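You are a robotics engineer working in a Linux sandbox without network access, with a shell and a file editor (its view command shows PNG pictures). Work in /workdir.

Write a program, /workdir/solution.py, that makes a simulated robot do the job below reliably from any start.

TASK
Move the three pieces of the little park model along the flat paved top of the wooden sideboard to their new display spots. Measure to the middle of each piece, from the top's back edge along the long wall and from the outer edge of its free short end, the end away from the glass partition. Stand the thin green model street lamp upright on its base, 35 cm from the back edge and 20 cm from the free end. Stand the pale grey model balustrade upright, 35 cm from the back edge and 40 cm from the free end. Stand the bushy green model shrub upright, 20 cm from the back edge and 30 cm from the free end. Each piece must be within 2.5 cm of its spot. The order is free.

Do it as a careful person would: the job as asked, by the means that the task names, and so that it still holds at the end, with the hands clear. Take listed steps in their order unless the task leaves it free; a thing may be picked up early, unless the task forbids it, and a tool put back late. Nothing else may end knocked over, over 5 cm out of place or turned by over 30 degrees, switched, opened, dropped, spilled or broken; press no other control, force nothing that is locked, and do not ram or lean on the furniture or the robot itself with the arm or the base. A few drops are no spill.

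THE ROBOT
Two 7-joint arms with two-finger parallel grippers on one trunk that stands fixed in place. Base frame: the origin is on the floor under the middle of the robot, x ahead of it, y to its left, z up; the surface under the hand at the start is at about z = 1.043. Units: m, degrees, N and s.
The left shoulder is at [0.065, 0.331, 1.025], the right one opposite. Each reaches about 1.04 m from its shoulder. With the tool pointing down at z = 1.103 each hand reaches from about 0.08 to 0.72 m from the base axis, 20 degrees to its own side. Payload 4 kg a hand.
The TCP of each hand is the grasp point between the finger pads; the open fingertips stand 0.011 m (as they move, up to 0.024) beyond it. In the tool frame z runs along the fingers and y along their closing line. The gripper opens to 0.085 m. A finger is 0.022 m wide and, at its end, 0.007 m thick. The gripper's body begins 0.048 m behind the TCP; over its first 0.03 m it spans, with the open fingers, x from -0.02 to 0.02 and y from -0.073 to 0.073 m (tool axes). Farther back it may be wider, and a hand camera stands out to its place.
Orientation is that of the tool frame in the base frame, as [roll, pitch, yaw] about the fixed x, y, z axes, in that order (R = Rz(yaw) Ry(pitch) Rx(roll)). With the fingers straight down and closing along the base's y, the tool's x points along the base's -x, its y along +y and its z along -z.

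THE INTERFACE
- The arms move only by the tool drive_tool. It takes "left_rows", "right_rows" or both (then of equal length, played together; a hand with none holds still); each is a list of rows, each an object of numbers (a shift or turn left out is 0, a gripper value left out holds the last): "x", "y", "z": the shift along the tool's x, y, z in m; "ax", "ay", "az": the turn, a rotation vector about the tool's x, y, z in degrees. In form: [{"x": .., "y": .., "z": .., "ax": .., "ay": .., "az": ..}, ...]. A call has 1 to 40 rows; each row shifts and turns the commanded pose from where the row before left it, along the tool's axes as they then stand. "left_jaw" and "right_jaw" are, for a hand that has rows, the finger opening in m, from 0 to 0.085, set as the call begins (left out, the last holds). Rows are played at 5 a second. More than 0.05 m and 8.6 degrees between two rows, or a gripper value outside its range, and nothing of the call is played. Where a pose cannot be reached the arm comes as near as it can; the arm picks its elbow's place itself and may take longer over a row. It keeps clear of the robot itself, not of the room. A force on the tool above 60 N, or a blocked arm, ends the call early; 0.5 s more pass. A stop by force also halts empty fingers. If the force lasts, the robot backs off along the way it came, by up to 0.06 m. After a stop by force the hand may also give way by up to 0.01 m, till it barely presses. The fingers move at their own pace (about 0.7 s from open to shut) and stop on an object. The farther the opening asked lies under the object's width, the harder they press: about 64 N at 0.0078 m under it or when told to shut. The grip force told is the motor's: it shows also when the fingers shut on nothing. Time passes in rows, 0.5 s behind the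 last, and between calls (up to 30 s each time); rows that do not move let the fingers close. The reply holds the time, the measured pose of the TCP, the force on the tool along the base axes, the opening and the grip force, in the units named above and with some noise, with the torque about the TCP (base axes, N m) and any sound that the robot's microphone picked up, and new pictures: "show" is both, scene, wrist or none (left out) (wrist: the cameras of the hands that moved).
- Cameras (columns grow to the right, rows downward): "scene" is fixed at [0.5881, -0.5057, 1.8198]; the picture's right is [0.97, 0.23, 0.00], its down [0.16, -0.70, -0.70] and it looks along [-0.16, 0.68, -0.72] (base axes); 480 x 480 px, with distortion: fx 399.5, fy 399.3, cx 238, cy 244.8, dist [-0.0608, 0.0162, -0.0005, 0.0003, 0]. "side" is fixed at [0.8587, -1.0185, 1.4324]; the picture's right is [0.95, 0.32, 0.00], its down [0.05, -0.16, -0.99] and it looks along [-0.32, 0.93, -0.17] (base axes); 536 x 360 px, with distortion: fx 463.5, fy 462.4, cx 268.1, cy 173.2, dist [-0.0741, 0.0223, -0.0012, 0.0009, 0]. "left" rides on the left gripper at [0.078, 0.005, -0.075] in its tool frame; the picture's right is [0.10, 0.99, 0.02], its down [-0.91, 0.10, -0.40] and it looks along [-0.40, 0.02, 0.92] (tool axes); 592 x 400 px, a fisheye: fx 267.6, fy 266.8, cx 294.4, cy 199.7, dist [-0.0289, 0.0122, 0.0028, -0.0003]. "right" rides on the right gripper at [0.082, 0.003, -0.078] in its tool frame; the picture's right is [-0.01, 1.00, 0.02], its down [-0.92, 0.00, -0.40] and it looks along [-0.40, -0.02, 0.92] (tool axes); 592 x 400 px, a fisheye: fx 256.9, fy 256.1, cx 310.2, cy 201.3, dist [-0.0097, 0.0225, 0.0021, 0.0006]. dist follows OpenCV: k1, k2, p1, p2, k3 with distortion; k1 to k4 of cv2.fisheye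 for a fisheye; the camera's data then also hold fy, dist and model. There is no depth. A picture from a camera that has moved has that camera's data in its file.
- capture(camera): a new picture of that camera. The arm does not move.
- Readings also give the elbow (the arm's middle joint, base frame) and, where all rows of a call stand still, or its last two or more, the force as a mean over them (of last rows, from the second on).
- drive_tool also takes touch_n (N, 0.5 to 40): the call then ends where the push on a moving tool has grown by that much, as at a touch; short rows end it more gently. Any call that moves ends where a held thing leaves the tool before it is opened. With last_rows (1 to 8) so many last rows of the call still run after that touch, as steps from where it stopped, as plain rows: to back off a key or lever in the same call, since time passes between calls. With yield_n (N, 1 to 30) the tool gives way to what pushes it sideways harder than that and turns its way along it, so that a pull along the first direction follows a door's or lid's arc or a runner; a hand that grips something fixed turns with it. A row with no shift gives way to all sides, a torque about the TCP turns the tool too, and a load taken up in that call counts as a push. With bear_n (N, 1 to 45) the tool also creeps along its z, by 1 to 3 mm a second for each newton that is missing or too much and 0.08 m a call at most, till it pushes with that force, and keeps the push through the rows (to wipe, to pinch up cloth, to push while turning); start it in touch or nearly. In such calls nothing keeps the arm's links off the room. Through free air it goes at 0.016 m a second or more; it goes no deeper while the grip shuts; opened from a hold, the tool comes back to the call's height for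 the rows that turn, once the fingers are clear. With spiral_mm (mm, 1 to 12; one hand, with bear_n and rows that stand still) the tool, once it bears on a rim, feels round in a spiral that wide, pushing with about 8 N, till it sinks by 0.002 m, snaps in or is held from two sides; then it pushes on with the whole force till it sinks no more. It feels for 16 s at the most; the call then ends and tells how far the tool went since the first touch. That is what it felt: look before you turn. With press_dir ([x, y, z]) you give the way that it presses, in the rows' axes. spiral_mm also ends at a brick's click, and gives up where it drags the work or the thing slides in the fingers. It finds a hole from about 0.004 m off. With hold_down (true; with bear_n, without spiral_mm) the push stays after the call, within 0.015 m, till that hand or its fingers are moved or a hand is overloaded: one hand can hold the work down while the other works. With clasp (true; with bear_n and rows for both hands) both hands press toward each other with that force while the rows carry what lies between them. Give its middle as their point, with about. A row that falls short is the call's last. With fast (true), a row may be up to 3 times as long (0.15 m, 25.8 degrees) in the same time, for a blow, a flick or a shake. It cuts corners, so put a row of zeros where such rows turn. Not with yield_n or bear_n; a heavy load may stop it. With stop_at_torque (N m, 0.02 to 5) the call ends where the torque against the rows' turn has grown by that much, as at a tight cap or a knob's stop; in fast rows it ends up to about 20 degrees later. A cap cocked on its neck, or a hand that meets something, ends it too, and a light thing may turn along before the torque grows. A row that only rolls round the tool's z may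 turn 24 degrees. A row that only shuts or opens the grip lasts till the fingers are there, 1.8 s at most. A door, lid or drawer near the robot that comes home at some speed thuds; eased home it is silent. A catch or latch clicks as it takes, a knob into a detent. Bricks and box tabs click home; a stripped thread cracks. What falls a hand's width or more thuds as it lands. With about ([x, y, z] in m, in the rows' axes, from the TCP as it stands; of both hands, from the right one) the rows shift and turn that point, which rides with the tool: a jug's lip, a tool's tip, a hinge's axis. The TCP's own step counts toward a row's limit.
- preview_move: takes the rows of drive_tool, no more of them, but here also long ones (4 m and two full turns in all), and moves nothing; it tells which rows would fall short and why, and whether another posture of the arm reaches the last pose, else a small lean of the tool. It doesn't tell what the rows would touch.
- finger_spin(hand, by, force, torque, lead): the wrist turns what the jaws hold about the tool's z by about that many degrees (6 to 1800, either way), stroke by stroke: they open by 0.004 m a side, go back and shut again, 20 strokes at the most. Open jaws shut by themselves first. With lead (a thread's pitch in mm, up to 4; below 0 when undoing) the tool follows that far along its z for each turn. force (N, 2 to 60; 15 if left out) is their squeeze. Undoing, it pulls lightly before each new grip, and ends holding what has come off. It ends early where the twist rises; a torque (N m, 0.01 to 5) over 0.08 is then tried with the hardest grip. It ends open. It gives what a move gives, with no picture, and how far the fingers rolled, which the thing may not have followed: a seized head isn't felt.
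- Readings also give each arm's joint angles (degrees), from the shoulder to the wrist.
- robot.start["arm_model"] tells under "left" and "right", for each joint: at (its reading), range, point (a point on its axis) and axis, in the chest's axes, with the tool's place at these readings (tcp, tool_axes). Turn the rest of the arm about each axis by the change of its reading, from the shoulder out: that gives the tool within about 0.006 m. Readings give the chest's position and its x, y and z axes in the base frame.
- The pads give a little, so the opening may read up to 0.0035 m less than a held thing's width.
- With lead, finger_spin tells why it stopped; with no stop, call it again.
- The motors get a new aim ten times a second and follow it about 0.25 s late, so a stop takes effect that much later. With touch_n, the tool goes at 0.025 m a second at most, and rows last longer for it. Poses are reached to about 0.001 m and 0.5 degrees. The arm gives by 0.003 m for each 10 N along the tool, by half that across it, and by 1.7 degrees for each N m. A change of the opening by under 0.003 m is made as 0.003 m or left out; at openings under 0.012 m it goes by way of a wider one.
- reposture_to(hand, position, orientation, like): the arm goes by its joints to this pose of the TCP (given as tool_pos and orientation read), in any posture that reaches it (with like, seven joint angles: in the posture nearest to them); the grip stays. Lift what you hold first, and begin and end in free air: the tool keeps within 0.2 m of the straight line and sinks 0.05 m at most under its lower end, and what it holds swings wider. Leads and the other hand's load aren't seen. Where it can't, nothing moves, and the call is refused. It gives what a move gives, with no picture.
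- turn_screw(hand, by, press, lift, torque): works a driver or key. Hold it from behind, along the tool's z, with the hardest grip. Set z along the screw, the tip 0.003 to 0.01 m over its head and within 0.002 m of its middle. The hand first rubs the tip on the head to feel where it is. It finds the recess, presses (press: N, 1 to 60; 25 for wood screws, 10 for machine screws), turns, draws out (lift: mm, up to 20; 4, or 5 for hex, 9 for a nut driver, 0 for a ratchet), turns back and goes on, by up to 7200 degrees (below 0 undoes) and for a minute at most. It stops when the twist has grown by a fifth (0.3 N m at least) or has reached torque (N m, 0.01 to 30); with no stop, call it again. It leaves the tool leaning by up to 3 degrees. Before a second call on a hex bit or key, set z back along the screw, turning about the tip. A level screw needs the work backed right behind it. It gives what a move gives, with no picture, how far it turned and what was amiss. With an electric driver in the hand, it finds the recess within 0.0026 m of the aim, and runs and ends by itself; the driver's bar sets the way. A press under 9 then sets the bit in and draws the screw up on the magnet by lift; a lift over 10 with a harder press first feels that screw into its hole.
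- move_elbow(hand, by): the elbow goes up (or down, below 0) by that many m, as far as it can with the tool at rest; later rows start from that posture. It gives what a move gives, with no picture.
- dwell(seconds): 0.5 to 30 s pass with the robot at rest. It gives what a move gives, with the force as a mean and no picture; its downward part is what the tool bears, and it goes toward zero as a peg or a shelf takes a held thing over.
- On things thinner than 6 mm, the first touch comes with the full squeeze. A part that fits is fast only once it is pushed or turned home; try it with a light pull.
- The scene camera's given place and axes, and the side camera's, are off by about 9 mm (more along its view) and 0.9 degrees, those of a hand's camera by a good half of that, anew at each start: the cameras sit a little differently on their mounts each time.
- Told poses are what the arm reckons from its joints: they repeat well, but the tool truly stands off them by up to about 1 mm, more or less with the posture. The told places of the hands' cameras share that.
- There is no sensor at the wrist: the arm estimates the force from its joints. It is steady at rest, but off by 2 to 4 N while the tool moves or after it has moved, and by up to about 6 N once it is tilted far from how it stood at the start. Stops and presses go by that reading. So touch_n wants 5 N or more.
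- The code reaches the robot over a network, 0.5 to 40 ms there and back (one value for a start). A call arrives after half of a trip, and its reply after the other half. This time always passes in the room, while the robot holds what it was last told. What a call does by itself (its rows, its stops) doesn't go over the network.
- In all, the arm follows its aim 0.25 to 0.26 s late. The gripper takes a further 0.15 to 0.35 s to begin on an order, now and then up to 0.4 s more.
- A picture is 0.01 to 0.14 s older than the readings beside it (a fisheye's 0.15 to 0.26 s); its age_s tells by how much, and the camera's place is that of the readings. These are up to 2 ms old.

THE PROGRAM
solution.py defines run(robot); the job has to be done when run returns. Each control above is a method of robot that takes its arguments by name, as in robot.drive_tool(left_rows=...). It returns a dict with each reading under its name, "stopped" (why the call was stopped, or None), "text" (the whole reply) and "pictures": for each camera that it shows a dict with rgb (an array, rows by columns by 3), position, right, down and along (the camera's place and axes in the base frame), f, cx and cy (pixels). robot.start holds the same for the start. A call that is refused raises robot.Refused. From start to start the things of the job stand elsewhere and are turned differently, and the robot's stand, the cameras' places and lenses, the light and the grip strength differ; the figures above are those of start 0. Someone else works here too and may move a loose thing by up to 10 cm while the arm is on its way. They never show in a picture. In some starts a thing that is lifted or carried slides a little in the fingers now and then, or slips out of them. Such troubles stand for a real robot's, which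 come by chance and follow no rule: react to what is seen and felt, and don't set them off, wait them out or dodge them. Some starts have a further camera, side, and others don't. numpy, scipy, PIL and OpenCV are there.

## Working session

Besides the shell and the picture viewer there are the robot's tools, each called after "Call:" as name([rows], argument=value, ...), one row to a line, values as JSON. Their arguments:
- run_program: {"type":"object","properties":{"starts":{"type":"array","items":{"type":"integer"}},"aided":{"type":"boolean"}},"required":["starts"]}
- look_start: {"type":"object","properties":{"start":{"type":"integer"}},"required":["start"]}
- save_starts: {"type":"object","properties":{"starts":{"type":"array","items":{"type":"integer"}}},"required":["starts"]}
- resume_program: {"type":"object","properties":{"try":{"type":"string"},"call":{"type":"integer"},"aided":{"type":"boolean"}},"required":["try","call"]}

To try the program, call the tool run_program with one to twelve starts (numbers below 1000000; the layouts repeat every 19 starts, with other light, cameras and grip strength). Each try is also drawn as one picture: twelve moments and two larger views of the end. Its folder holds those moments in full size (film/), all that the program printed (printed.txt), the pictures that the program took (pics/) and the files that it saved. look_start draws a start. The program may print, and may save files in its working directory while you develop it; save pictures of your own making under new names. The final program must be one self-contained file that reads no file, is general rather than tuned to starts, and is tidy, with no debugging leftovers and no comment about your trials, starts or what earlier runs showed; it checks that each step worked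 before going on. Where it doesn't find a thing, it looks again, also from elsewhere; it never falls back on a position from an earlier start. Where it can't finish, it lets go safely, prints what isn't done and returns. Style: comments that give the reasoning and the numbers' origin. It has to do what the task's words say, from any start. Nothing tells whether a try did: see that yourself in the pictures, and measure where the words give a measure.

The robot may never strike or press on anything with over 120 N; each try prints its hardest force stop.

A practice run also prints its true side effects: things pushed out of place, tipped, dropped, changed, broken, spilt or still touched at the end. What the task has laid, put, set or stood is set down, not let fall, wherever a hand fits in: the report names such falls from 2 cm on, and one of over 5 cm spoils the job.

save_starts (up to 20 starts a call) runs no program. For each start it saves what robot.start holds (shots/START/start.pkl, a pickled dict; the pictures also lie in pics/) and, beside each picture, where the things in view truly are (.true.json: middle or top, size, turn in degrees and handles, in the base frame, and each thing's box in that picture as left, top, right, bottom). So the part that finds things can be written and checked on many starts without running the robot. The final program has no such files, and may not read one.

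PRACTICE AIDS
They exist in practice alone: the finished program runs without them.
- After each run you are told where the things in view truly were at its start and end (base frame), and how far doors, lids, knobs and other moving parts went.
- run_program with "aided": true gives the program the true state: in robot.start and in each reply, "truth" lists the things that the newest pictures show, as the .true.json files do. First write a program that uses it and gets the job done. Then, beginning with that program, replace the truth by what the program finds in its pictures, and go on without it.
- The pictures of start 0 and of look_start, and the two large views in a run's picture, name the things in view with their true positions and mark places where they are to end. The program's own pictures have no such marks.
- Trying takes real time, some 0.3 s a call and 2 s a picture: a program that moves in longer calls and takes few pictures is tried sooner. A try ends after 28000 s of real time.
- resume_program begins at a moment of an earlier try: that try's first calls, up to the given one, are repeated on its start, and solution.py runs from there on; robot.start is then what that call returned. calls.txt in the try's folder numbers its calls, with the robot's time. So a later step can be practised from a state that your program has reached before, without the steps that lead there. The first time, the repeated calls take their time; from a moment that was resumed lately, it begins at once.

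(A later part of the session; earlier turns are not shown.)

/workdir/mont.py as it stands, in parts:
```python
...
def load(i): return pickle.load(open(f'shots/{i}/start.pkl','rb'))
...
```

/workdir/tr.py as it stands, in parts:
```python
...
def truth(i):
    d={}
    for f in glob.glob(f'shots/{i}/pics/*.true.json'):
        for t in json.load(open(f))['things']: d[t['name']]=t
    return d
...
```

View /workdir/v/lamp.png

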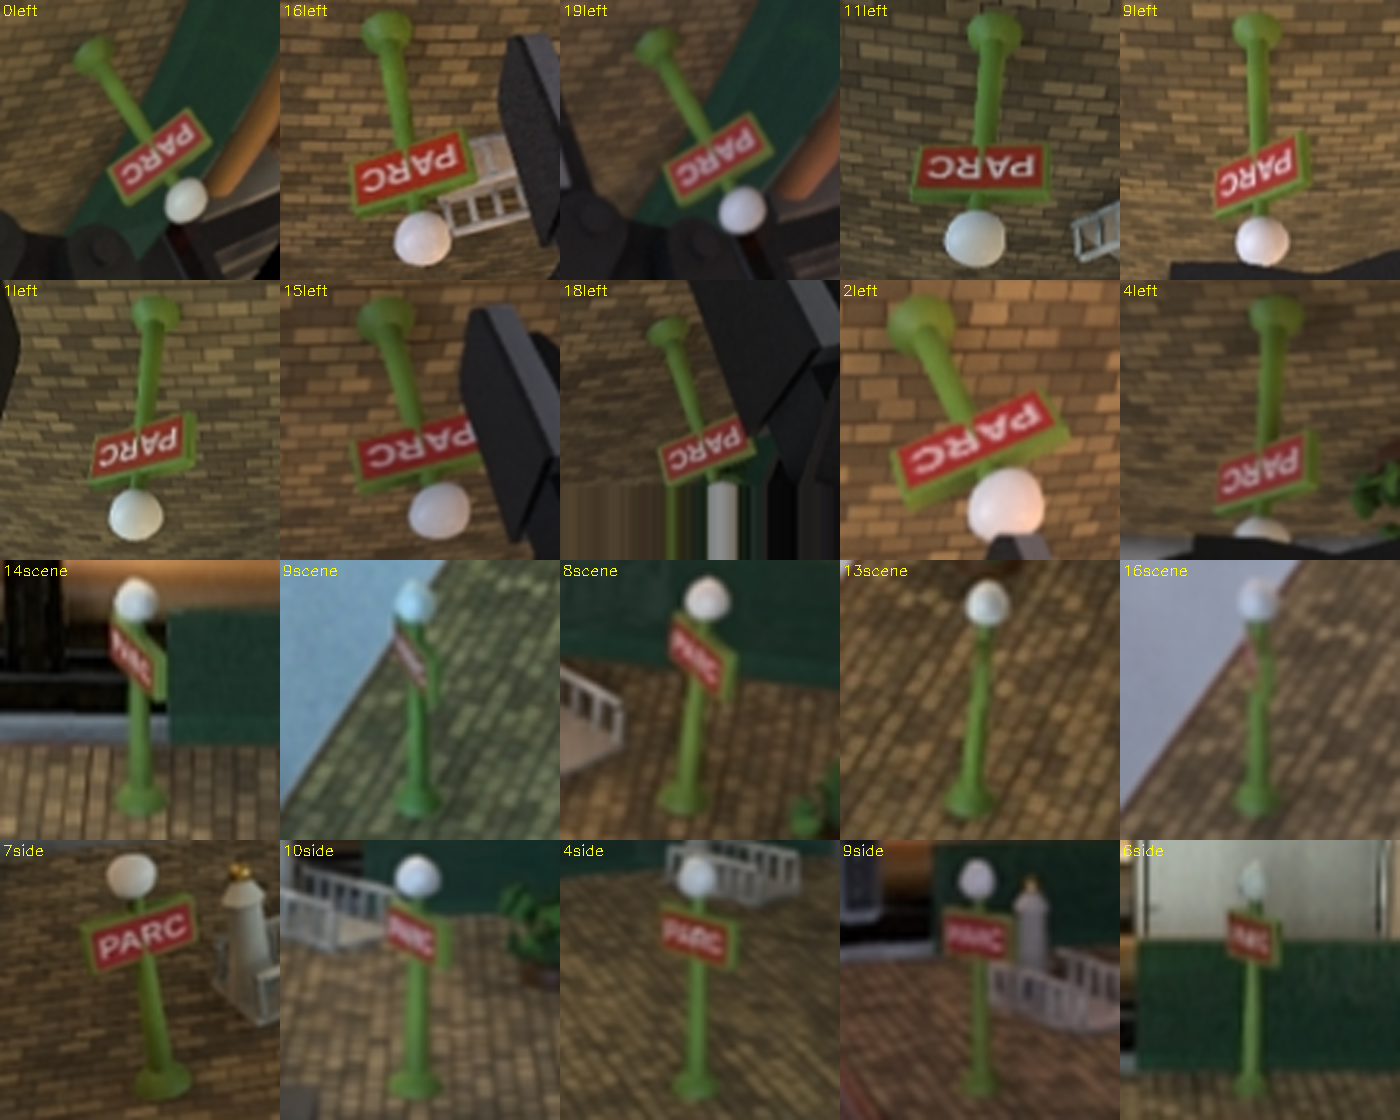

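View /workdir/v/balustrade.png

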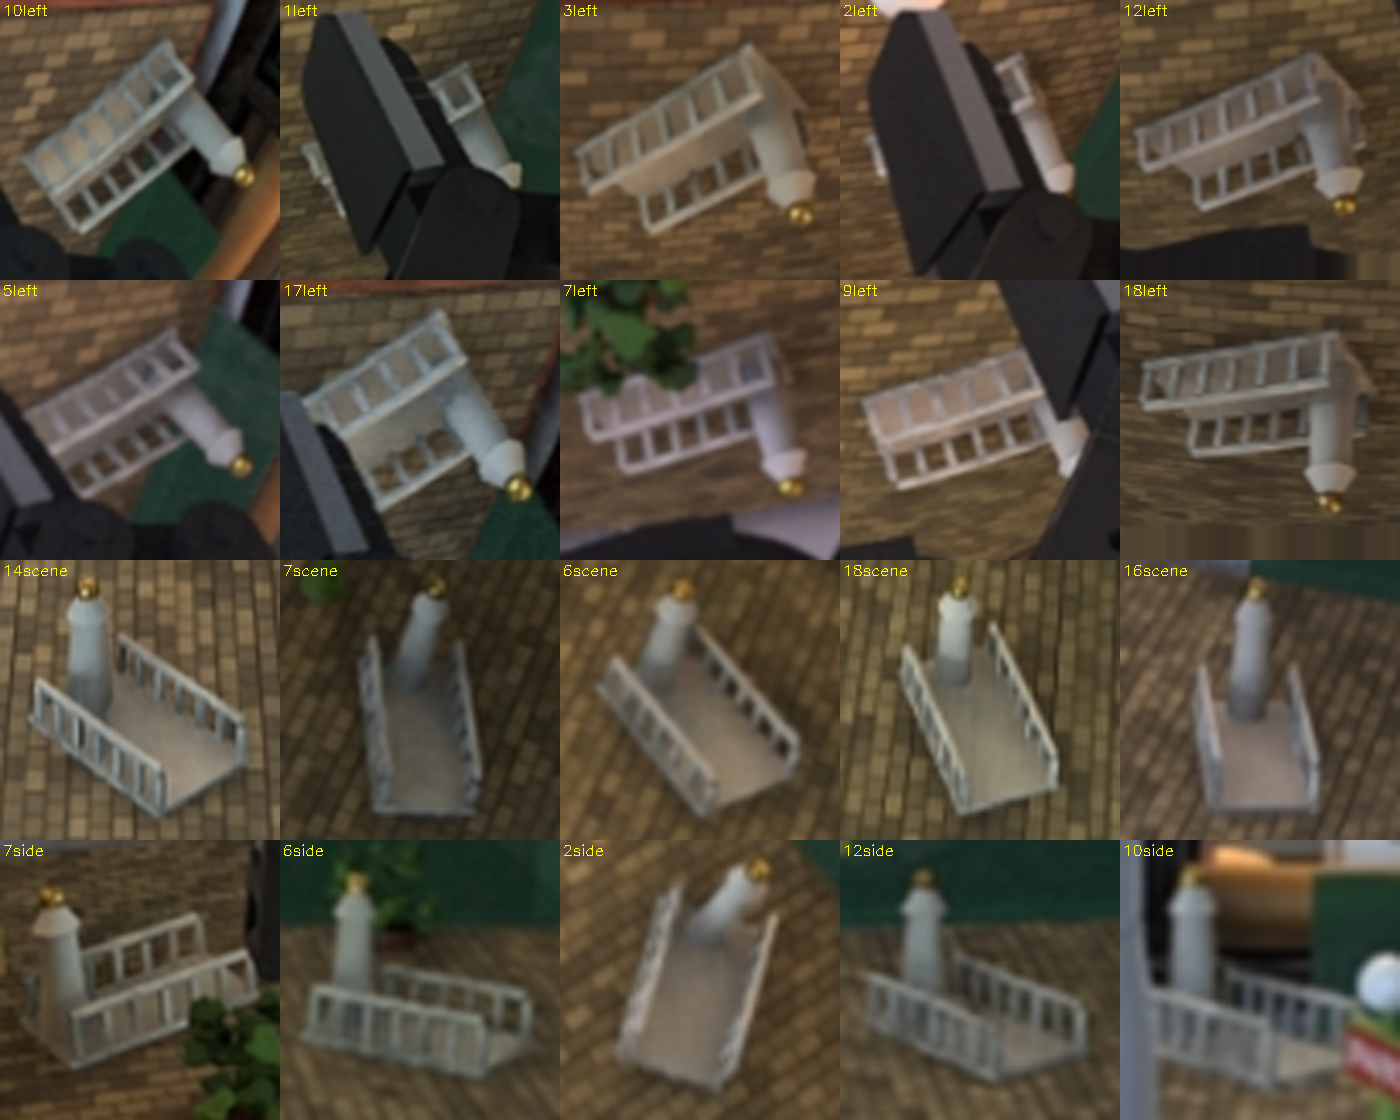

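View /workdir/v/shrub.png

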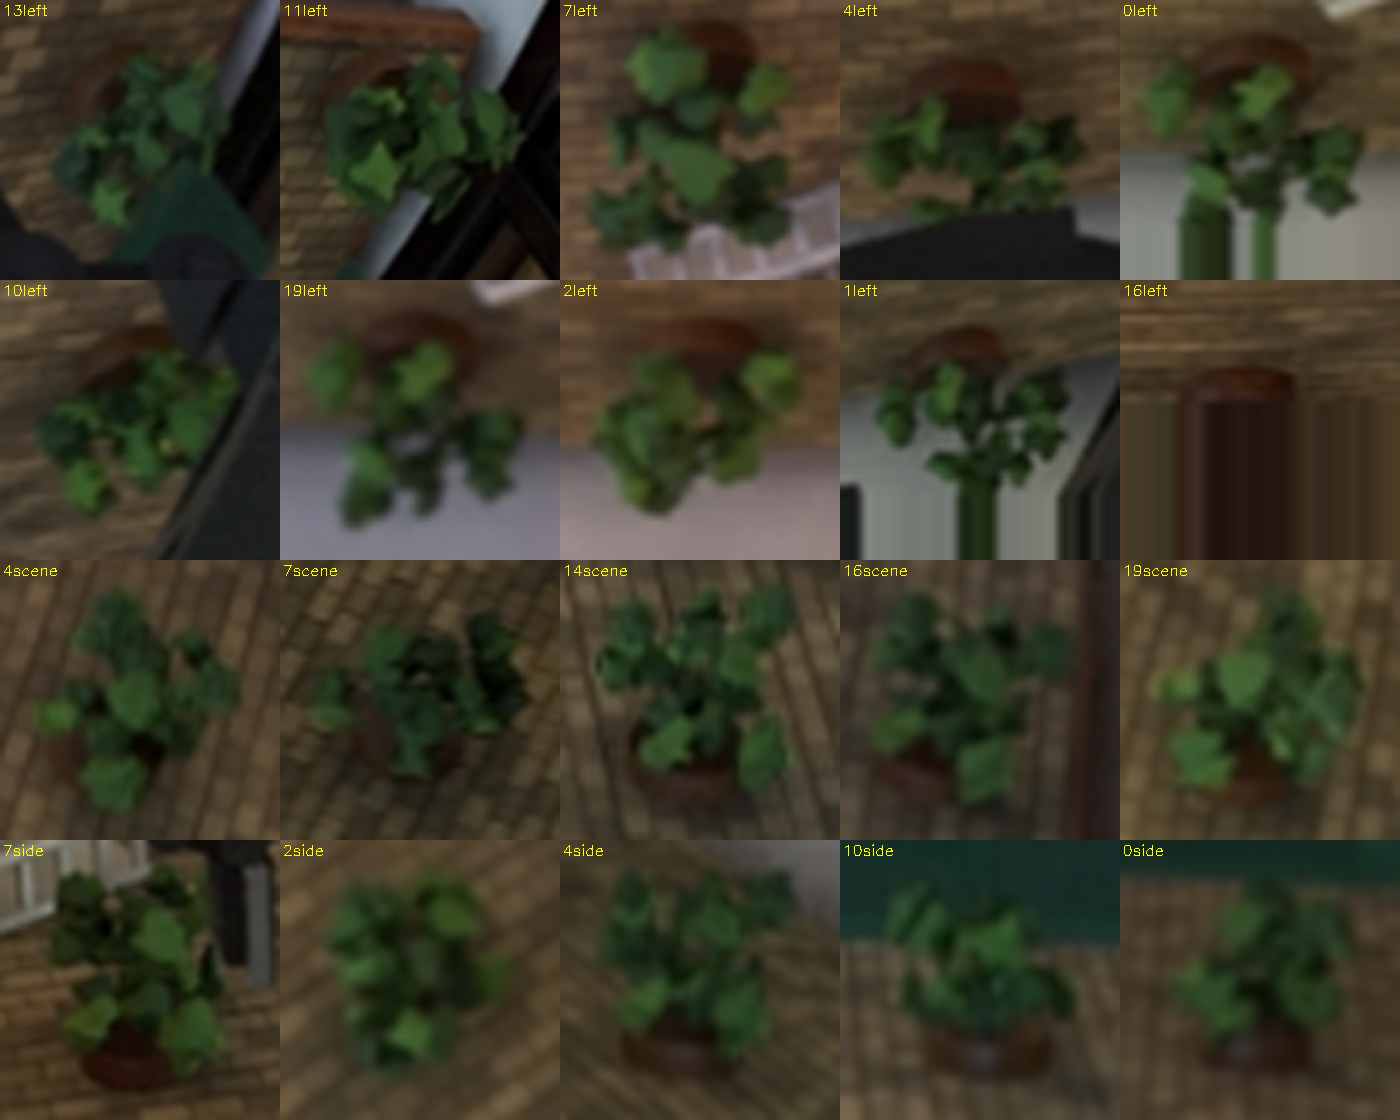

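```bash
cd /workdir; cat > cam.py <<'E'
import numpy as np,cv2
def project(p,X):
    X=np.asarray(X,float); sh=X.shape[:-1]
    R=np.array([p['right'],p['down'],p['along']]); c=(X.reshape(-1,3)-p['position'])@R.T
    d=p['dist']
    if p['model']=='fisheye':
        r=np.hypot(c[:,0],c[:,1])+1e-12; t=np.arctan2(r,c[:,2]); k=t*(1+d[0]*t**2+d[1]*t**4+d[2]*t**6+d[3]*t**8)/r
        u,v=c[:,0]*k,c[:,1]*k
    else:
        x,y=c[:,0]/c[:,2],c[:,1]/c[:,2]; r2=x*x+y*y; k=1+d[0]*r2+d[1]*r2**2+d[4]*r2**3
        u=x*k+2*d[2]*x*y+d[3]*(r2+2*x*x); v=y*k+d[2]*(r2+2*y*y)+2*d[3]*x*y
    return np.stack([p['f']*u+p['cx'],p['fy']*v+p['cy']],-1).reshape(*sh,2)
E
cat > t1.py <<'E'
from cam import *; from tr import *
ims=[]
for i in (0,1,9,11,15,17):
    s=load(i); t=truth(i)['sideboard top']; a=np.radians(t['yaw']+90)
    ex=np.array([np.cos(a),np.sin(a),0]); ey=np.array([-np.sin(a),np.cos(a),0])
    u,v=np.meshgrid(np.arange(-.35,.35,.003),np.arange(.8,-.4,-.003))
    X=np.array(t['top'])+u[...,None]*ex+v[...,None]*ey
    p=s['pictures']['scene']; m=project(p,X).astype('f4')
    ims.append(cv2.remap(p['rgb'][:,:,::-1],m,None,cv2.INTER_LINEAR))
top=np.hstack(ims)
ims=[]
for i,c,h in ((13,'scene','right'),(16,'scene','right'),(8,'scene','right'),(4,'side','right')):
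    s=load(i); p=s['pictures'][c]; T=np.array(s[h+'_tool_pos'])
    u,v=np.meshgrid(np.arange(-.1755,.1755,.001),np.arange(.4,-.05,-.001))
    X=T+u[...,None]*[1,0,0]+v[...,None]*[0,0,1]
    im=cv2.remap(p['rgb'][:,:,::-1],project(p,X).astype('f4'),None,cv2.INTER_CUBIC)
    im=(255*(im/255.)**.6).astype('u1')
    for k in range(0,450,50): im[k,::4]=(0,255,255)
    for k in range(25,350,50): im[::4,k]=(0,255,255)
    ims.append(im)
b=np.hstack(ims); print(top.shape,b.shape)
cv2.imwrite('v/t.png',np.vstack([top[:,:1404],b[:,:1404]]))
E
python3 t1.py
```

```text
(401, 1404, 3) (450, 1404, 3)
```

View /workdir/v/t.png

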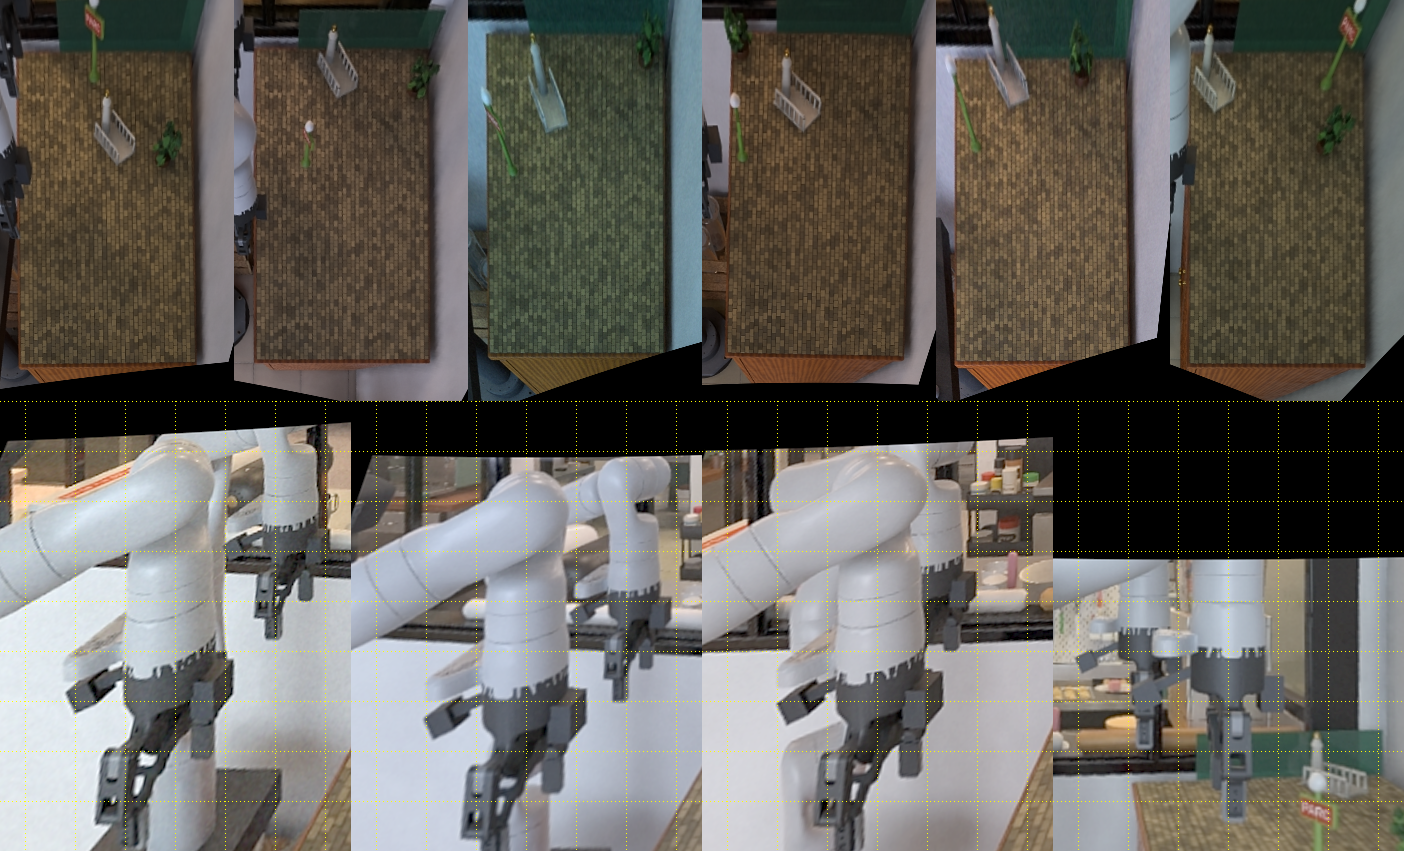

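```bash
cd /workdir; mkdir -p dev; cat > dev/m0.py <<'E'
import numpy as np, cv2, pickle
from scipy.spatial.transform import Rotation as Rot

def attitude(heading, tilt, roll=0.0):
    h, t = np.radians([heading, tilt])
    z = np.array([np.sin(t)*np.cos(h), np.sin(t)*np.sin(h), -np.cos(t)])
    x = np.array([np.cos(t)*np.cos(h), np.cos(t)*np.sin(h), np.sin(t)])
    return np.column_stack([x, np.cross(z, x), z]) @ Rot.from_euler('z', roll, degrees=True).as_matrix()

class B:
    def __init__(s, robot):
        s.r = robot; s.last = robot.start; s.log=[]
    def pose(s, h):
        return np.array(s.last[h+'_tool_pos']), Rot.from_euler('xyz', s.last[h+'_orientation'], degrees=True).as_matrix()
    def rows(s, h, p1, R1, step=0.04, turn=8, n=None):
        p0, R0 = s.pose(h); p1=np.array(p1,float)
        w = Rot.from_matrix(R0.T @ R1).as_rotvec()
        n = n or max(1, int(np.ceil(max(np.linalg.norm(p1-p0)/step, np.degrees(np.linalg.norm(w))/turn))))
        out = []
        for k in range(n):
            R = R0 @ Rot.from_rotvec(w*k/n).as_matrix()
            out.append(dict(zip(('x','y','z','ax','ay','az'), map(float, np.r_[R.T@(p1-p0)/n, np.degrees(w)/n]))))
        return out
    def move(s, h, p, R, step=0.04, turn=8, **kw):
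        rows = s.rows(h, p, R, step, turn)
        for k in range(0, len(rows), 40):
            s.last = s.r.drive_tool(**{h+'_rows': rows[k:k+40]}, **kw)
            if s.last['stopped']: break
        s.tell(h, p)
    def jaw(s,h,w,n=1):
        s.last = s.r.drive_tool(**{h+'_rows': [{}]*n, h+'_jaw':float(w)}); s.tell(h,w)
    def tell(s, h, p=None):
        L = s.last
        print(round(L['t'],1), h, np.round(p,4) if p is not None else '', L[h+'_tool_pos'], 'q', L[h+'_joint angles'], 'el', L[h+'_elbow'], 'F', L[h+'_ft_force'], 'g', L[h+'_grip_width'], L[h+'_gripper_force'], L['stopped'])
    def snap(s, c, tag=''):
        r = s.r.capture(camera=c)
        s.log.append((tag, c, r)); pickle.dump(s.log, open('log.pkl','wb')); return r
E
cat dev/m0.py - > solution.py <<'E'
def run(robot):
    b = B(robot); b.log.append(('start','all',robot.start))
    for h in ('left','right'):
        p,R = b.pose(h); p[2]=1.33; b.move(h,p,R)
    for h,p,R in (('right',(0.42,-0.33,1.34),attitude(0,35)),('left',(0.42,0.33,1.34),attitude(0,35))):
        b.last = robot.reposture_to(hand=h, position=list(p), orientation=list(map(float,Rot.from_matrix(R).as_euler('xyz',degrees=True))), like=[0,0,0,50,0,90,-90])
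        b.tell(h,p)
    print(b.last['text'])
    r=b.snap('left'); print(r.keys(), r['text']); b.snap('right')
    r = robot.preview_move(left_rows=b.rows('left',(0.96,0.45,1.07),attitude(0,40),n=3)); print(r)
    r = robot.preview_move(left_rows=b.rows('left',(0.76,0.45,1.07),attitude(0,40),n=3)); print(r)
    for h,p,R in (('right',(0.66,-0.25,1.27),attitude(10,35)),('right',(0.40,-0.42,1.33),attitude(40,40)),
                  ('left',(0.62,0.42,1.31),attitude(15,30)),('left',(0.55,0.15,1.31),attitude(0,30,-50)),('left',(0.55,0.15,1.31),attitude(-35,40))):
        b.move(h,p,R); b.snap(h)
    b.snap('scene')
E
```

```text
(no output)
```

Call:
run_program(starts=[0,9,14], aided=true)

```text
start 0: the program ran to its end; ended at 34 s after 19 calls; force stops 0; side effects: none; picture: runs/002_start0/film.png
truly, at the start (base frame, m): model street lamp middle [0.488, 0.598, 1.119], turned -39.0 degrees; sideboard top top [0.602, 0.012, 1.043], turned -84.0 degrees; model balustrade middle [0.569, 0.4, 1.085], turned -47.0 degrees; model shrub middle [0.718, 0.368, 1.079], turned -157.0 degrees
truly, at the end (base frame, m): model street lamp middle [0.488, 0.598, 1.119], turned -39.0 degrees; sideboard top top [0.602, 0.012, 1.043], turned -84.0 degrees; model balustrade middle [0.569, 0.4, 1.085], turned -47.0 degrees; model shrub middle [0.718, 0.368, 1.079], turned -157.0 degrees
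 3 (row 3: joint 4 at its end (1 is at the shoulder); short by 0.043 m and 0.0 degrees; no clear posture reaches the last pose from here; it does with the tool turned by [16.0, -21.0, 14.0] degrees about the base axes)', 'left hand would fall short': 'row 3 (row 3: joint 4 at its end (1 is at the shoulder); short by 0.043 m and 0.0 degrees; no clear posture reaches the last pose from here; it does with the tool turned by [16.0, -21.0, 14.0] degrees about the base axes)', 'truth': [{'name': 'model street lamp', 'centre': [0.488, 0.598, 1.119], 'size': [0.064, 0.034, 0.152], 'yaw': -39.0, 'tilt': 0, 'foot_top_z': [1.043, 1.194]}, {'name': 'sideboard top', 'top': [0.602, 0.012, 1.043], 'size': [0.48, 0.44], 'yaw': -84.0}, {'name': 'model balustrade', 'centre': [0.569, 0.4, 1.085], 'size': [0.117, 0.07, 0.085], 'yaw': -47.0, 'tilt': 0, 'foot_top_z': [1.043, 1.128]}, {'name': 'model shrub', 'centre': [0.718, 0.368, 1.079], 'size': [0.065, 0.065, 0.073], 'yaw': -157.0, 'tilt': 0, 'foot_top_z': [1.043, 1.116]}], 'pictures': {}}
{'stopped': None, 'text': 'every row is in reach', 'every row is in reach': '', 'truth': [{'name': 'model street lamp', 'centre': [0.488, 0.598, 1.119], 'size': [0.064, 0.034, 0.152], 'yaw': -39.0, 'tilt': 0, 'foot_top_z': [1.043, 1.194]}, {'name': 'sideboard top', 'top': [0.602, 0.012, 1.043], 'size': [0.48, 0.44], 'yaw': -84.0}, {'name': 'model balustrade', 'centre': [0.569, 0.4, 1.085], 'size': [0.117, 0.07, 0.085], 'yaw': -47.0, 'tilt': 0, 'foot_top_z': [1.043, 1.128]}, {'name': 'model shrub', 'centre': [0.718, 0.368, 1.079], 'size': [0.065, 0.065, 0.073], 'yaw': -157.0, 'tilt': 0, 'foot_top_z': [1.043, 1.116]}], 'pictures': {}}
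23.2 right [ 0.66 -0.25  1.27] [0.6603, -0.2502, 1.2706] q [36.7, 22.0, 55.0, 54.8, -30.0, 77.9, 18.1] el [0.195, -0.2391, 1.4129] F [0.6, 0.7, 0.8] g 0.0851 0.1 None
25.6 right [ 0.4  -0.42  1.33] [0.3988, -0.4206, 1.3278] q [34.9, -8.9, 70.6, 69.9, -31.0, 100.5, 66.9] el [0.0171, -0.3719, 1.4409] F [1.1, 2.2, -0.1] g 0.0851 0.1 None
28.3 left [0.62 0.42 1.31] [0.6202, 0.4199, 1.3104] q [21.2, 24.3, 63.9, 42.0, -31.5, 94.1, 8.5] el [0.2301, 0.274, 1.4061] F [1.1, -0.1, 0.5] g 0.0851 0.1 None
30.9 left [0.55 0.15 1.31] [0.5502, 0.1507, 1.3103] q [67.8, 22.0, 77.4, 49.9, -22.7, 92.6, -54.7] el [0.1312, 0.183, 1.413] F [1.3, -0.9, 0.3] g 0.0851 0.1 None
33.9 left [0.55 0.15 1.31] [0.5491, 0.1497, 1.3106] q [63.7, 6.2, 62.4, 67.5, -26.4, 74.9, 31.0] el [0.0901, 0.2879, 1.443] F [1.0, -0.5, -0.3] g 0.0851 0.0 None

start 9: the program ran to its end; ended at 33 s after 19 calls; force stops 0; side effects: none; picture: runs/002_start9/film.png
truly, at the start (base frame, m): model street lamp middle [0.53, 0.165, 1.12], turned -56.0 degrees; sideboard top top [0.706, -0.122, 1.044], turned -96.0 degrees; model balustrade middle [0.659, 0.336, 1.088], turned -75.0 degrees; model shrub middle [0.958, 0.449, 1.078], turned -146.0 degrees
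truly, at the end (base frame, m): model street lamp middle [0.53, 0.165, 1.12], turned -56.0 degrees; sideboard top top [0.706, -0.122, 1.044], turned -96.0 degrees; model balustrade middle [0.659, 0.336, 1.088], turned -75.0 degrees; model shrub middle [0.958, 0.449, 1.078], turned -146.0 degrees
 row 3 (row 3: joint 4 at its end (1 is at the shoulder); short by 0.043 m and 0.0 degrees; no clear posture reaches the last pose from here; it does with the tool turned by [16.0, -21.0, 14.0] degrees about the base axes)', 'left hand would fall short': 'row 3 (row 3: joint 4 at its end (1 is at the shoulder); short by 0.043 m and 0.0 degrees; no clear posture reaches the last pose from here; it does with the tool turned by [16.0, -21.0, 14.0] degrees about the base axes)', 'truth': [{'name': 'model street lamp', 'centre': [0.53, 0.165, 1.12], 'size': [0.056, 0.03, 0.153], 'yaw': -56.0, 'tilt': 0, 'foot_top_z': [1.043, 1.196]}, {'name': 'sideboard top', 'top': [0.706, -0.122, 1.044], 'size': [0.48, 0.44], 'yaw': -96.0}, {'name': 'model balustrade', 'centre': [0.659, 0.336, 1.088], 'size': [0.127, 0.071, 0.088], 'yaw': -75.0, 'tilt': 0, 'foot_top_z': [1.043, 1.132]}, {'name': 'model shrub', 'centre': [0.958, 0.449, 1.078], 'size': [0.061, 0.061, 0.069], 'yaw': -146.0, 'tilt': 0, 'foot_top_z': [1.043, 1.112]}], 'pictures': {}}
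{'stopped': None, 'text': 'every row is in reach', 'every row is in reach': '', 'truth': [{'name': 'model street lamp', 'centre': [0.53, 0.165, 1.12], 'size': [0.056, 0.03, 0.153], 'yaw': -56.0, 'tilt': 0, 'foot_top_z': [1.043, 1.196]}, {'name': 'sideboard top', 'top': [0.706, -0.122, 1.044], 'size': [0.48, 0.44], 'yaw': -96.0}, {'name': 'model balustrade', 'centre': [0.659, 0.336, 1.088], 'size': [0.127, 0.071, 0.088], 'yaw': -75.0, 'tilt': 0, 'foot_top_z': [1.043, 1.132]}, {'name': 'model shrub', 'centre': [0.958, 0.449, 1.078], 'size': [0.061, 0.061, 0.069], 'yaw': -146.0, 'tilt': 0, 'foot_top_z': [1.043, 1.112]}], 'pictures': {}}
22.2 right [ 0.66 -0.25  1.27] [0.6605, -0.2515, 1.2715] q [36.3, 22.0, 55.1, 54.6, -30.5, 78.1, 18.2] el [0.195, -0.24, 1.4128] F [0.4, -3.2, -1.6] g 0.0851 0.1 None
24.3 right [ 0.4  -0.42  1.33] [0.399, -0.4199, 1.3277] q [37.0, -10.7, 69.5, 70.4, -28.7, 98.8, 65.4] el [0.008, -0.3809, 1.4391] F [1.3, -2.2, -0.5] g 0.0851 0.0 None
27.1 left [0.62 0.42 1.31] [0.6194, 0.4211, 1.3109] q [21.4, 24.4, 64.7, 42.1, -31.9, 94.1, 8.6] el [0.2299, 0.273, 1.4061] F [0.6, 0.6, 0.2] g 0.0851 0.0 None
29.8 left [0.55 0.15 1.31] [0.5508, 0.1511, 1.3106] q [67.9, 22.0, 77.9, 50.0, -23.1, 92.6, -54.4] el [0.1308, 0.182, 1.413] F [-0.2, 2.1, 1.4] g 0.0851 0.0 None
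33.3 left [0.55 0.15 1.31] [0.549, 0.1488, 1.3099] q [64.0, 6.3, 63.0, 67.6, -26.8, 74.9, 30.8] el [0.091, 0.287, 1.4421] F [0.3, 2.1, 1.2] g 0.0851 0.0 None

start 14: the program ran to its end; ended at 29 s after 19 calls; force stops 0; side effects: none; picture: runs/002_start14/film.png
truly, at the start (base frame, m): model street lamp middle [0.542, 0.617, 1.127], turned -61.0 degrees; sideboard top top [0.721, 0.014, 1.052], turned -89.0 degrees; model balustrade middle [0.608, 0.306, 1.096], turned -46.0 degrees; model shrub middle [0.852, 0.508, 1.088], turned -93.0 degrees; rolling pin middle [-0.047, 0.764, 1.113], turned 1.0 degrees; silicone spatula middle [0.258, 0.951, 1.03], turned -62.0 degrees; rolling pin middle [0.558, 0.778, 1.113], turned 1.0 degrees; utensil beaker middle [0.251, 0.947, 0.968], turned -22.0 degrees; silicone spatula middle [0.506, 0.874, 1.041], turned -13.0 degrees
truly, at the end (base frame, m): model street lamp middle [0.542, 0.617, 1.127], turned -61.0 degrees; sideboard top top [0.721, 0.014, 1.052], turned -89.0 degrees; model balustrade middle [0.608, 0.306, 1.096], turned -46.0 degrees; model shrub middle [0.852, 0.508, 1.088], turned -93.0 degrees
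row 3: joint 4 at its end (1 is at the shoulder); short by 0.043 m and 0.0 degrees; no clear posture reaches the last pose from here; it does with the tool turned by [16.0, -21.0, 14.0] degrees about the base axes)', 'left hand would fall short': 'row 3 (row 3: joint 4 at its end (1 is at the shoulder); short by 0.043 m and 0.0 degrees; no clear posture reaches the last pose from here; it does with the tool turned by [16.0, -21.0, 14.0] degrees about the base axes)', 'truth': [{'name': 'model street lamp', 'centre': [0.542, 0.617, 1.127], 'size': [0.063, 0.033, 0.15], 'yaw': -61.0, 'tilt': 0, 'foot_top_z': [1.052, 1.202]}, {'name': 'sideboard top', 'top': [0.721, 0.014, 1.052], 'size': [0.48, 0.44], 'yaw': -89.0}, {'name': 'model balustrade', 'centre': [0.608, 0.306, 1.096], 'size': [0.119, 0.076, 0.089], 'yaw': -46.0, 'tilt': 0, 'foot_top_z': [1.052, 1.141]}, {'name': 'model shrub', 'centre': [0.852, 0.508, 1.088], 'size': [0.064, 0.064, 0.072], 'yaw': -93.0, 'tilt': 0, 'foot_top_z': [1.052, 1.124]}], 'pictures': {}}
{'stopped': None, 'text': 'every row is in reach', 'every row is in reach': '', 'truth': [{'name': 'model street lamp', 'centre': [0.542, 0.617, 1.127], 'size': [0.063, 0.033, 0.15], 'yaw': -61.0, 'tilt': 0, 'foot_top_z': [1.052, 1.202]}, {'name': 'sideboard top', 'top': [0.721, 0.014, 1.052], 'size': [0.48, 0.44], 'yaw': -89.0}, {'name': 'model balustrade', 'centre': [0.608, 0.306, 1.096], 'size': [0.119, 0.076, 0.089], 'yaw': -46.0, 'tilt': 0, 'foot_top_z': [1.052, 1.141]}, {'name': 'model shrub', 'centre': [0.852, 0.508, 1.088], 'size': [0.064, 0.064, 0.072], 'yaw': -93.0, 'tilt': 0, 'foot_top_z': [1.052, 1.124]}], 'pictures': {}}
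18.8 right [ 0.66 -0.25  1.27] [0.6607, -0.2498, 1.2703] q [36.5, 21.7, 54.4, 55.0, -29.7, 77.5, 18.3] el [0.1941, -0.2412, 1.414] F [-1.1, 0.0, 1.7] g 0.0851 0.0 None
21.0 right [ 0.4  -0.42  1.33] [0.3983, -0.4196, 1.3293] q [34.8, -9.6, 69.3, 70.1, -30.3, 99.8, 66.3] el [0.0129, -0.3749, 1.441] F [-0.1, -1.2, 1.9] g 0.0851 0.1 None
23.7 left [0.62 0.42 1.31] [0.6195, 0.4198, 1.31] q [21.0, 24.3, 63.1, 41.7, -30.6, 94.3, 7.9] el [0.2301, 0.2742, 1.4061] F [-0.9, 0.0, -3.1] g 0.0851 0.1 None
25.8 left [0.55 0.15 1.31] [0.5488, 0.1498, 1.3114] q [68.4, 21.0, 76.0, 50.5, -21.0, 91.7, -55.7] el [0.127, 0.1879, 1.415] F [1.6, -0.6, -1.4] g 0.0851 0.1 None
29.3 left [0.55 0.15 1.31] [0.5507, 0.1508, 1.3095] q [63.0, 6.4, 62.5, 67.6, -27.3, 75.0, 31.5] el [0.092, 0.2871, 1.4419] F [-0.6, -2.0, -2.0] g 0.0851 0.0 None
```

```bash
cd /workdir; ls runs/002_start9 runs/002_start9/pics; cut -c1-250 runs/002_start9/printed.txt | head -26; cat > sheet.py <<'E'
import sys,glob,cv2,numpy as np,os
def sheet(files,out,cols=3,w=480):
    ims=[]
    for f in files:
        im=cv2.imread(f) if isinstance(f,str) else f
        im=cv2.resize(im,(w,int(w*400/592)),interpolation=cv2.INTER_AREA)
        if isinstance(f,str): cv2.putText(im,os.path.basename(f)[:-4],(2,15),0,.5,(0,255,255),1)
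        ims.append(im)
    while len(ims)%cols: ims.append(ims[0]*0)
    cv2.imwrite(out,np.vstack([np.hstack(ims[k:k+cols]) for k in range(0,len(ims),cols)]))
if __name__=='__main__': sheet(sys.argv[1:],'v/t.png')
E
python3 sheet.py runs/002_start9/pics/*.png
```

```text
runs/002_start9:
calls.txt
film
film.png
log.pkl
pics
printed.txt
solution.py

runs/002_start9/pics:
000_left.json
000_left.png
000_right.json
000_right.png
000_scene.json
000_scene.png
000_side.json
000_side.png
007_left.json
007_left.png
008_right.json
008_right.png
012_right.json
012_right.png
014_right.json
014_right.png
017_left.json
017_left.png
019_left.json
019_left.png
022_left.json
022_left.png
023_scene.json
023_scene.png
0.9 left [0.3251 0.1893 1.33  ] [0.3244, 0.1894, 1.2816] q [28.4, 2.9, 0.8, 59.4, -0.1, 117.7, 152.3] el [0.0811, 0.3249, 1.4451] F [0.8, 0.5, 0.2] g 0.0851 0.0 None
1.9 right [ 0.3569 -0.1205  1.33  ] [0.3567, -0.1208, 1.2744] q [33.6, 11.6, -2.1, 50.6, 0.5, 117.7, 144.5] el [0.133, -0.288, 1.437] F [1.0, -0.2, -0.2] g 0.0851 0.2 None
10.8 right [ 0.42 -0.33  1.34] [0.4204, -0.3298, 1.3402] q [58.3, -17.5, 31.3, 72.7, 23.2, 89.3, -18.7] el [0.001, -0.438, 1.4271] F [-1.6, -1.8, -1.2] g 0.0851 0.0 None
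20.1 left [0.42 0.33 1.34] [0.42, 0.3298, 1.3393] q [58.5, -17.8, 31.0, 73.1, 23.6, 89.1, -19.1] el [0.0002, 0.4399, 1.4261] F [-0.6, 1.3, 1.7] g 0.0851 0.1 None
t: 20.1
left_tool_pos: [0.42, 0.3298, 1.3393]
left_orientation: [-179.9, -35.0, -0.3]
left_ft_force: [-0.6, 1.3, 1.7]
left_torque: [-0.22, 0.03, -0.24]
left_grip_width: 0.0851
left_gripper_force: 0.1
left_joint angles: [58.5, -17.8, 31.0, 73.1, 23.6, 89.1, -19.1]
left_elbow: [0.0002, 0.4399, 1.4261]
right_tool_pos: [0.4204, -0.3297, 1.3401]
right_orientation: [179.9, -34.8, 0.4]
right_ft_force: [-0.5, -1.4, -0.9]
right_torque: [0.05, -0.5, 0.16]
right_grip_width: 0.0851
right_gripper_force: 0.1
right_joint angles: [58.3, -17.5, 31.3, 72.7, 23.2, 89.3, -18.7]
right_elbow: [0.001, -0.438, 1.4271]
chest position: [-0.0001, 0.0001, 1.0246]
chest axes: [[1.0, 0.0, 0.0], [0.0, 1.0, 0.0], [0.0, 0.0, 1.0]]
dict_keys(['stopped', 'text', 'taken', 'truth', 'pictures']) taken
{'stopped': None, 'text': 'left hand would fall short: row 3 (row 3: joint 4 at its end (1 is at the shoulder); short by 0.043 m and 0.0 degrees; no clear posture reaches the last pose from here; it does with the tool turned by [16.0, -21.0, 14.0] de
{'stopped': None, 'text': 'every row is in reach', 'every row is in reach': '', 'truth': [{'name': 'model street lamp', 'centre': [0.53, 0.165, 1.12], 'size': [0.056, 0.03, 0.153], 'yaw': -56.0, 'tilt': 0, 'foot_top_z': [1.043, 1.196]}, {'name': 'sid
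```

View /workdir/v/t.png

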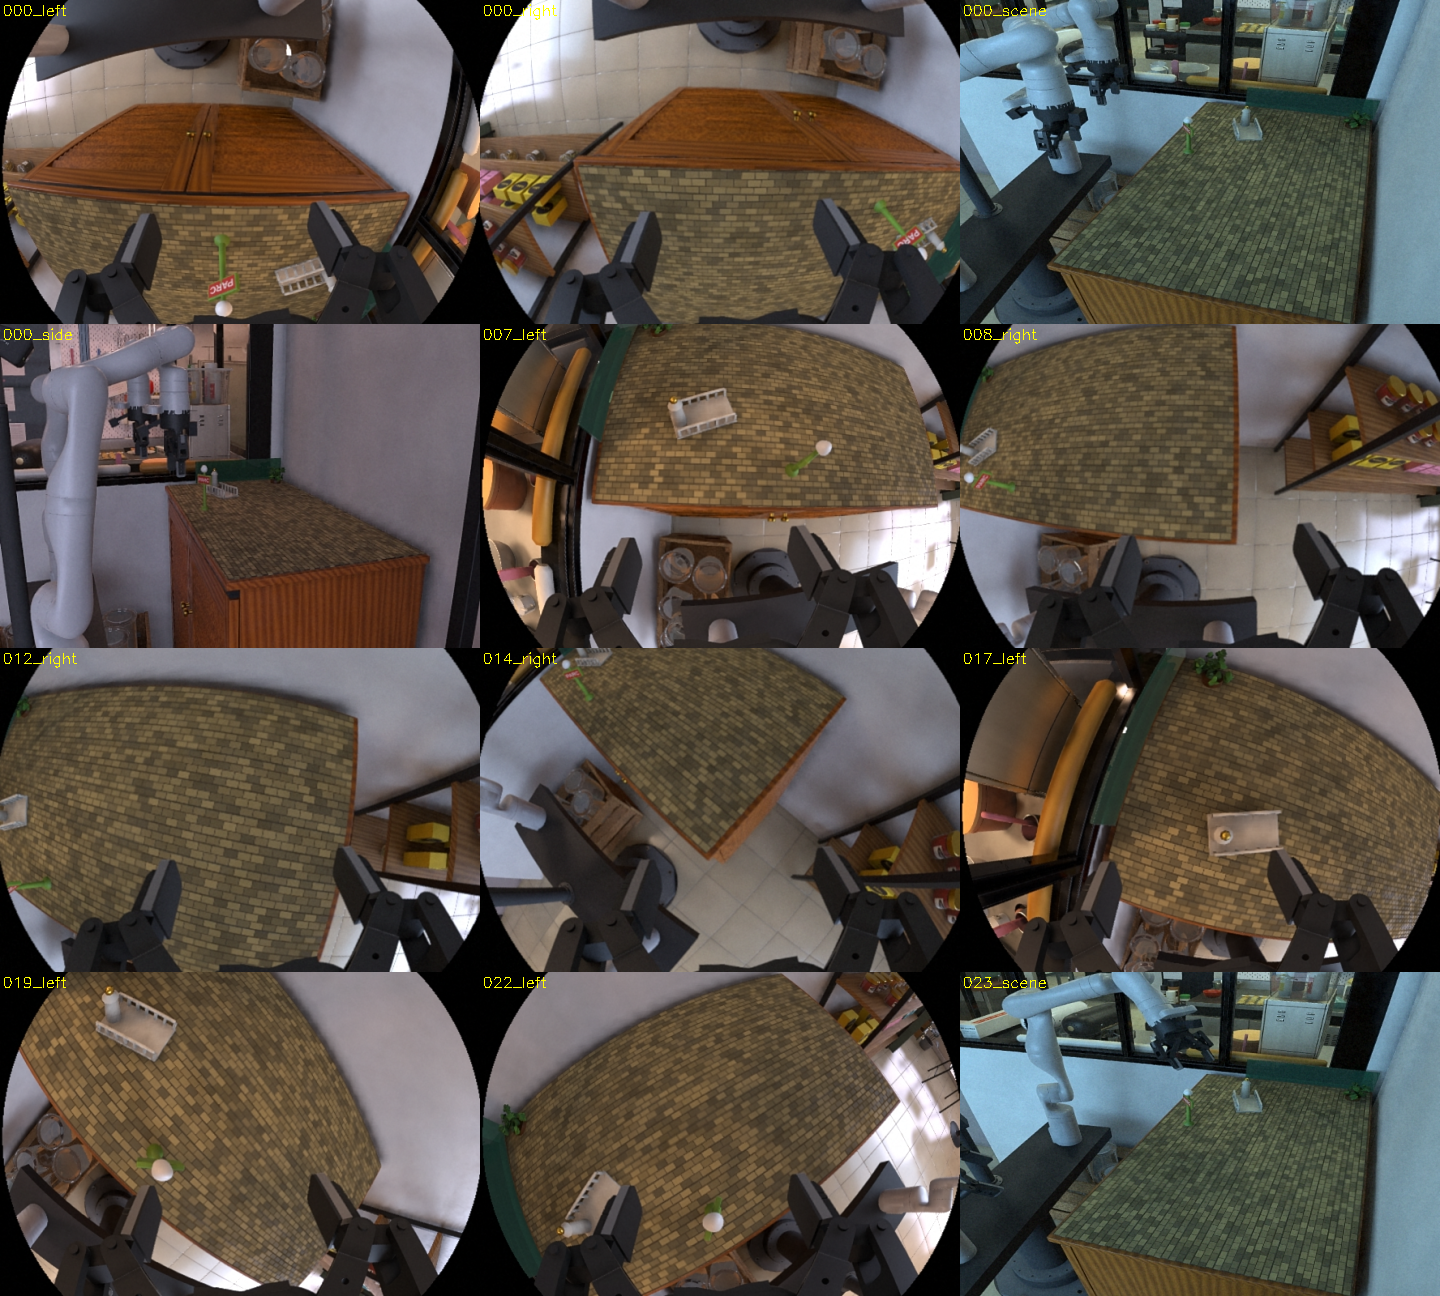

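```bash
cd /workdir; cat dev/m0.py - > solution.py <<'E'
def run(robot):
    b = B(robot); b.log.append(('start','all',robot.start))
    T={t['name']:t for t in robot.start['truth']}
    def upd(tag='',cams=('scene',)):
        for c in cams:
            for t in b.snap(c,tag)['truth']: T[t['name']]=t
    top=T['sideboard top']; z0=top['top'][2]; a=np.radians(top['yaw']+90)
    ex=np.array([np.cos(a),np.sin(a),0]); ey=np.array([-np.sin(a),np.cos(a),0]); up=np.array([0,0,1.])
    for h,p,R in (('right',(0.42,-0.42,1.34),attitude(30,55)),('left',(0.42,0.33,1.34),attitude(0,45))):
        b.last = robot.reposture_to(hand=h, position=list(p), orientation=list(map(float,Rot.from_matrix(R).as_euler('xyz',degrees=True))), like=[0,0,0,50,0,90,-90])
    for name,uv,hg,tilt,w0 in (('model street lamp',(-.1,-.08),0.05,58,.018),('model balustrade',(-.1,.12),0.055,45,.03),('model shrub',(.05,.02),0.035,45,.073)):
        upd(); t=T[name]; print(t)
        c=np.array(t['centre']); c[2]=z0; g=c+up*hg
        if 'balu' in name:
            y=np.radians(t['yaw']); g-= (t['size'][0]/2-0.017)*np.array([np.cos(y),np.sin(y),0])
        hd=np.degrees(np.arctan2(g[1]-.33,g[0]-.065)); R=attitude(hd,tilt)
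        b.move('left',g-R[:,2]*.10+up*.12,R,left_jaw=.085); b.move('left',g-R[:,2]*.10,R); b.jaw('left',.085); upd('pre',('left',)); print(T[name])
        d=np.array(T[name]['centre'])-t['centre']; g+=d; c+=d
        b.move('left',g-R[:,2]*.10,R)
        b.move('left',g,R,step=.02); b.jaw('left',.085); upd('at',('left',)); print(T[name])
        w=w0
        while w>0:
            b.jaw('left',w)
            if b.last['left_gripper_force']>10: break
            w-=.0031
        upd('held',('left',)); print(T[name])
        b.move('left',g+up*.15,R,step=.02); upd('lift',('left',)); print(T[name])
        goal=np.array(top['top'])+uv[0]*ex+uv[1]*ey
        hd2=np.degrees(np.arctan2(goal[1]-.33,goal[0]-.065)); R2=attitude(hd2,tilt)
        g2=goal+R2@R.T@(g-c)
        b.move('left',g2+up*.15,R2,step=.03); print(b.last['text'][-200:] if b.last['stopped'] else ''); upd('over',('left','scene','right')); print(T[name])
        b.move('left',g2+up*.01,R2,step=.02)
        b.move('left',g2-up*.005,R2,step=.001,touch_n=5); upd('down',('left','right')); print(T[name])
        b.jaw('left',.085)
        b.move('left',g2-R2[:,2]*.10,R2,step=.02); b.jaw('left',.085); upd('after',('left',)); print(T[name],goal)
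        b.move('left',g2-R2[:,2]*.10+up*.15,R2)
E
```

```text
(no output)
```

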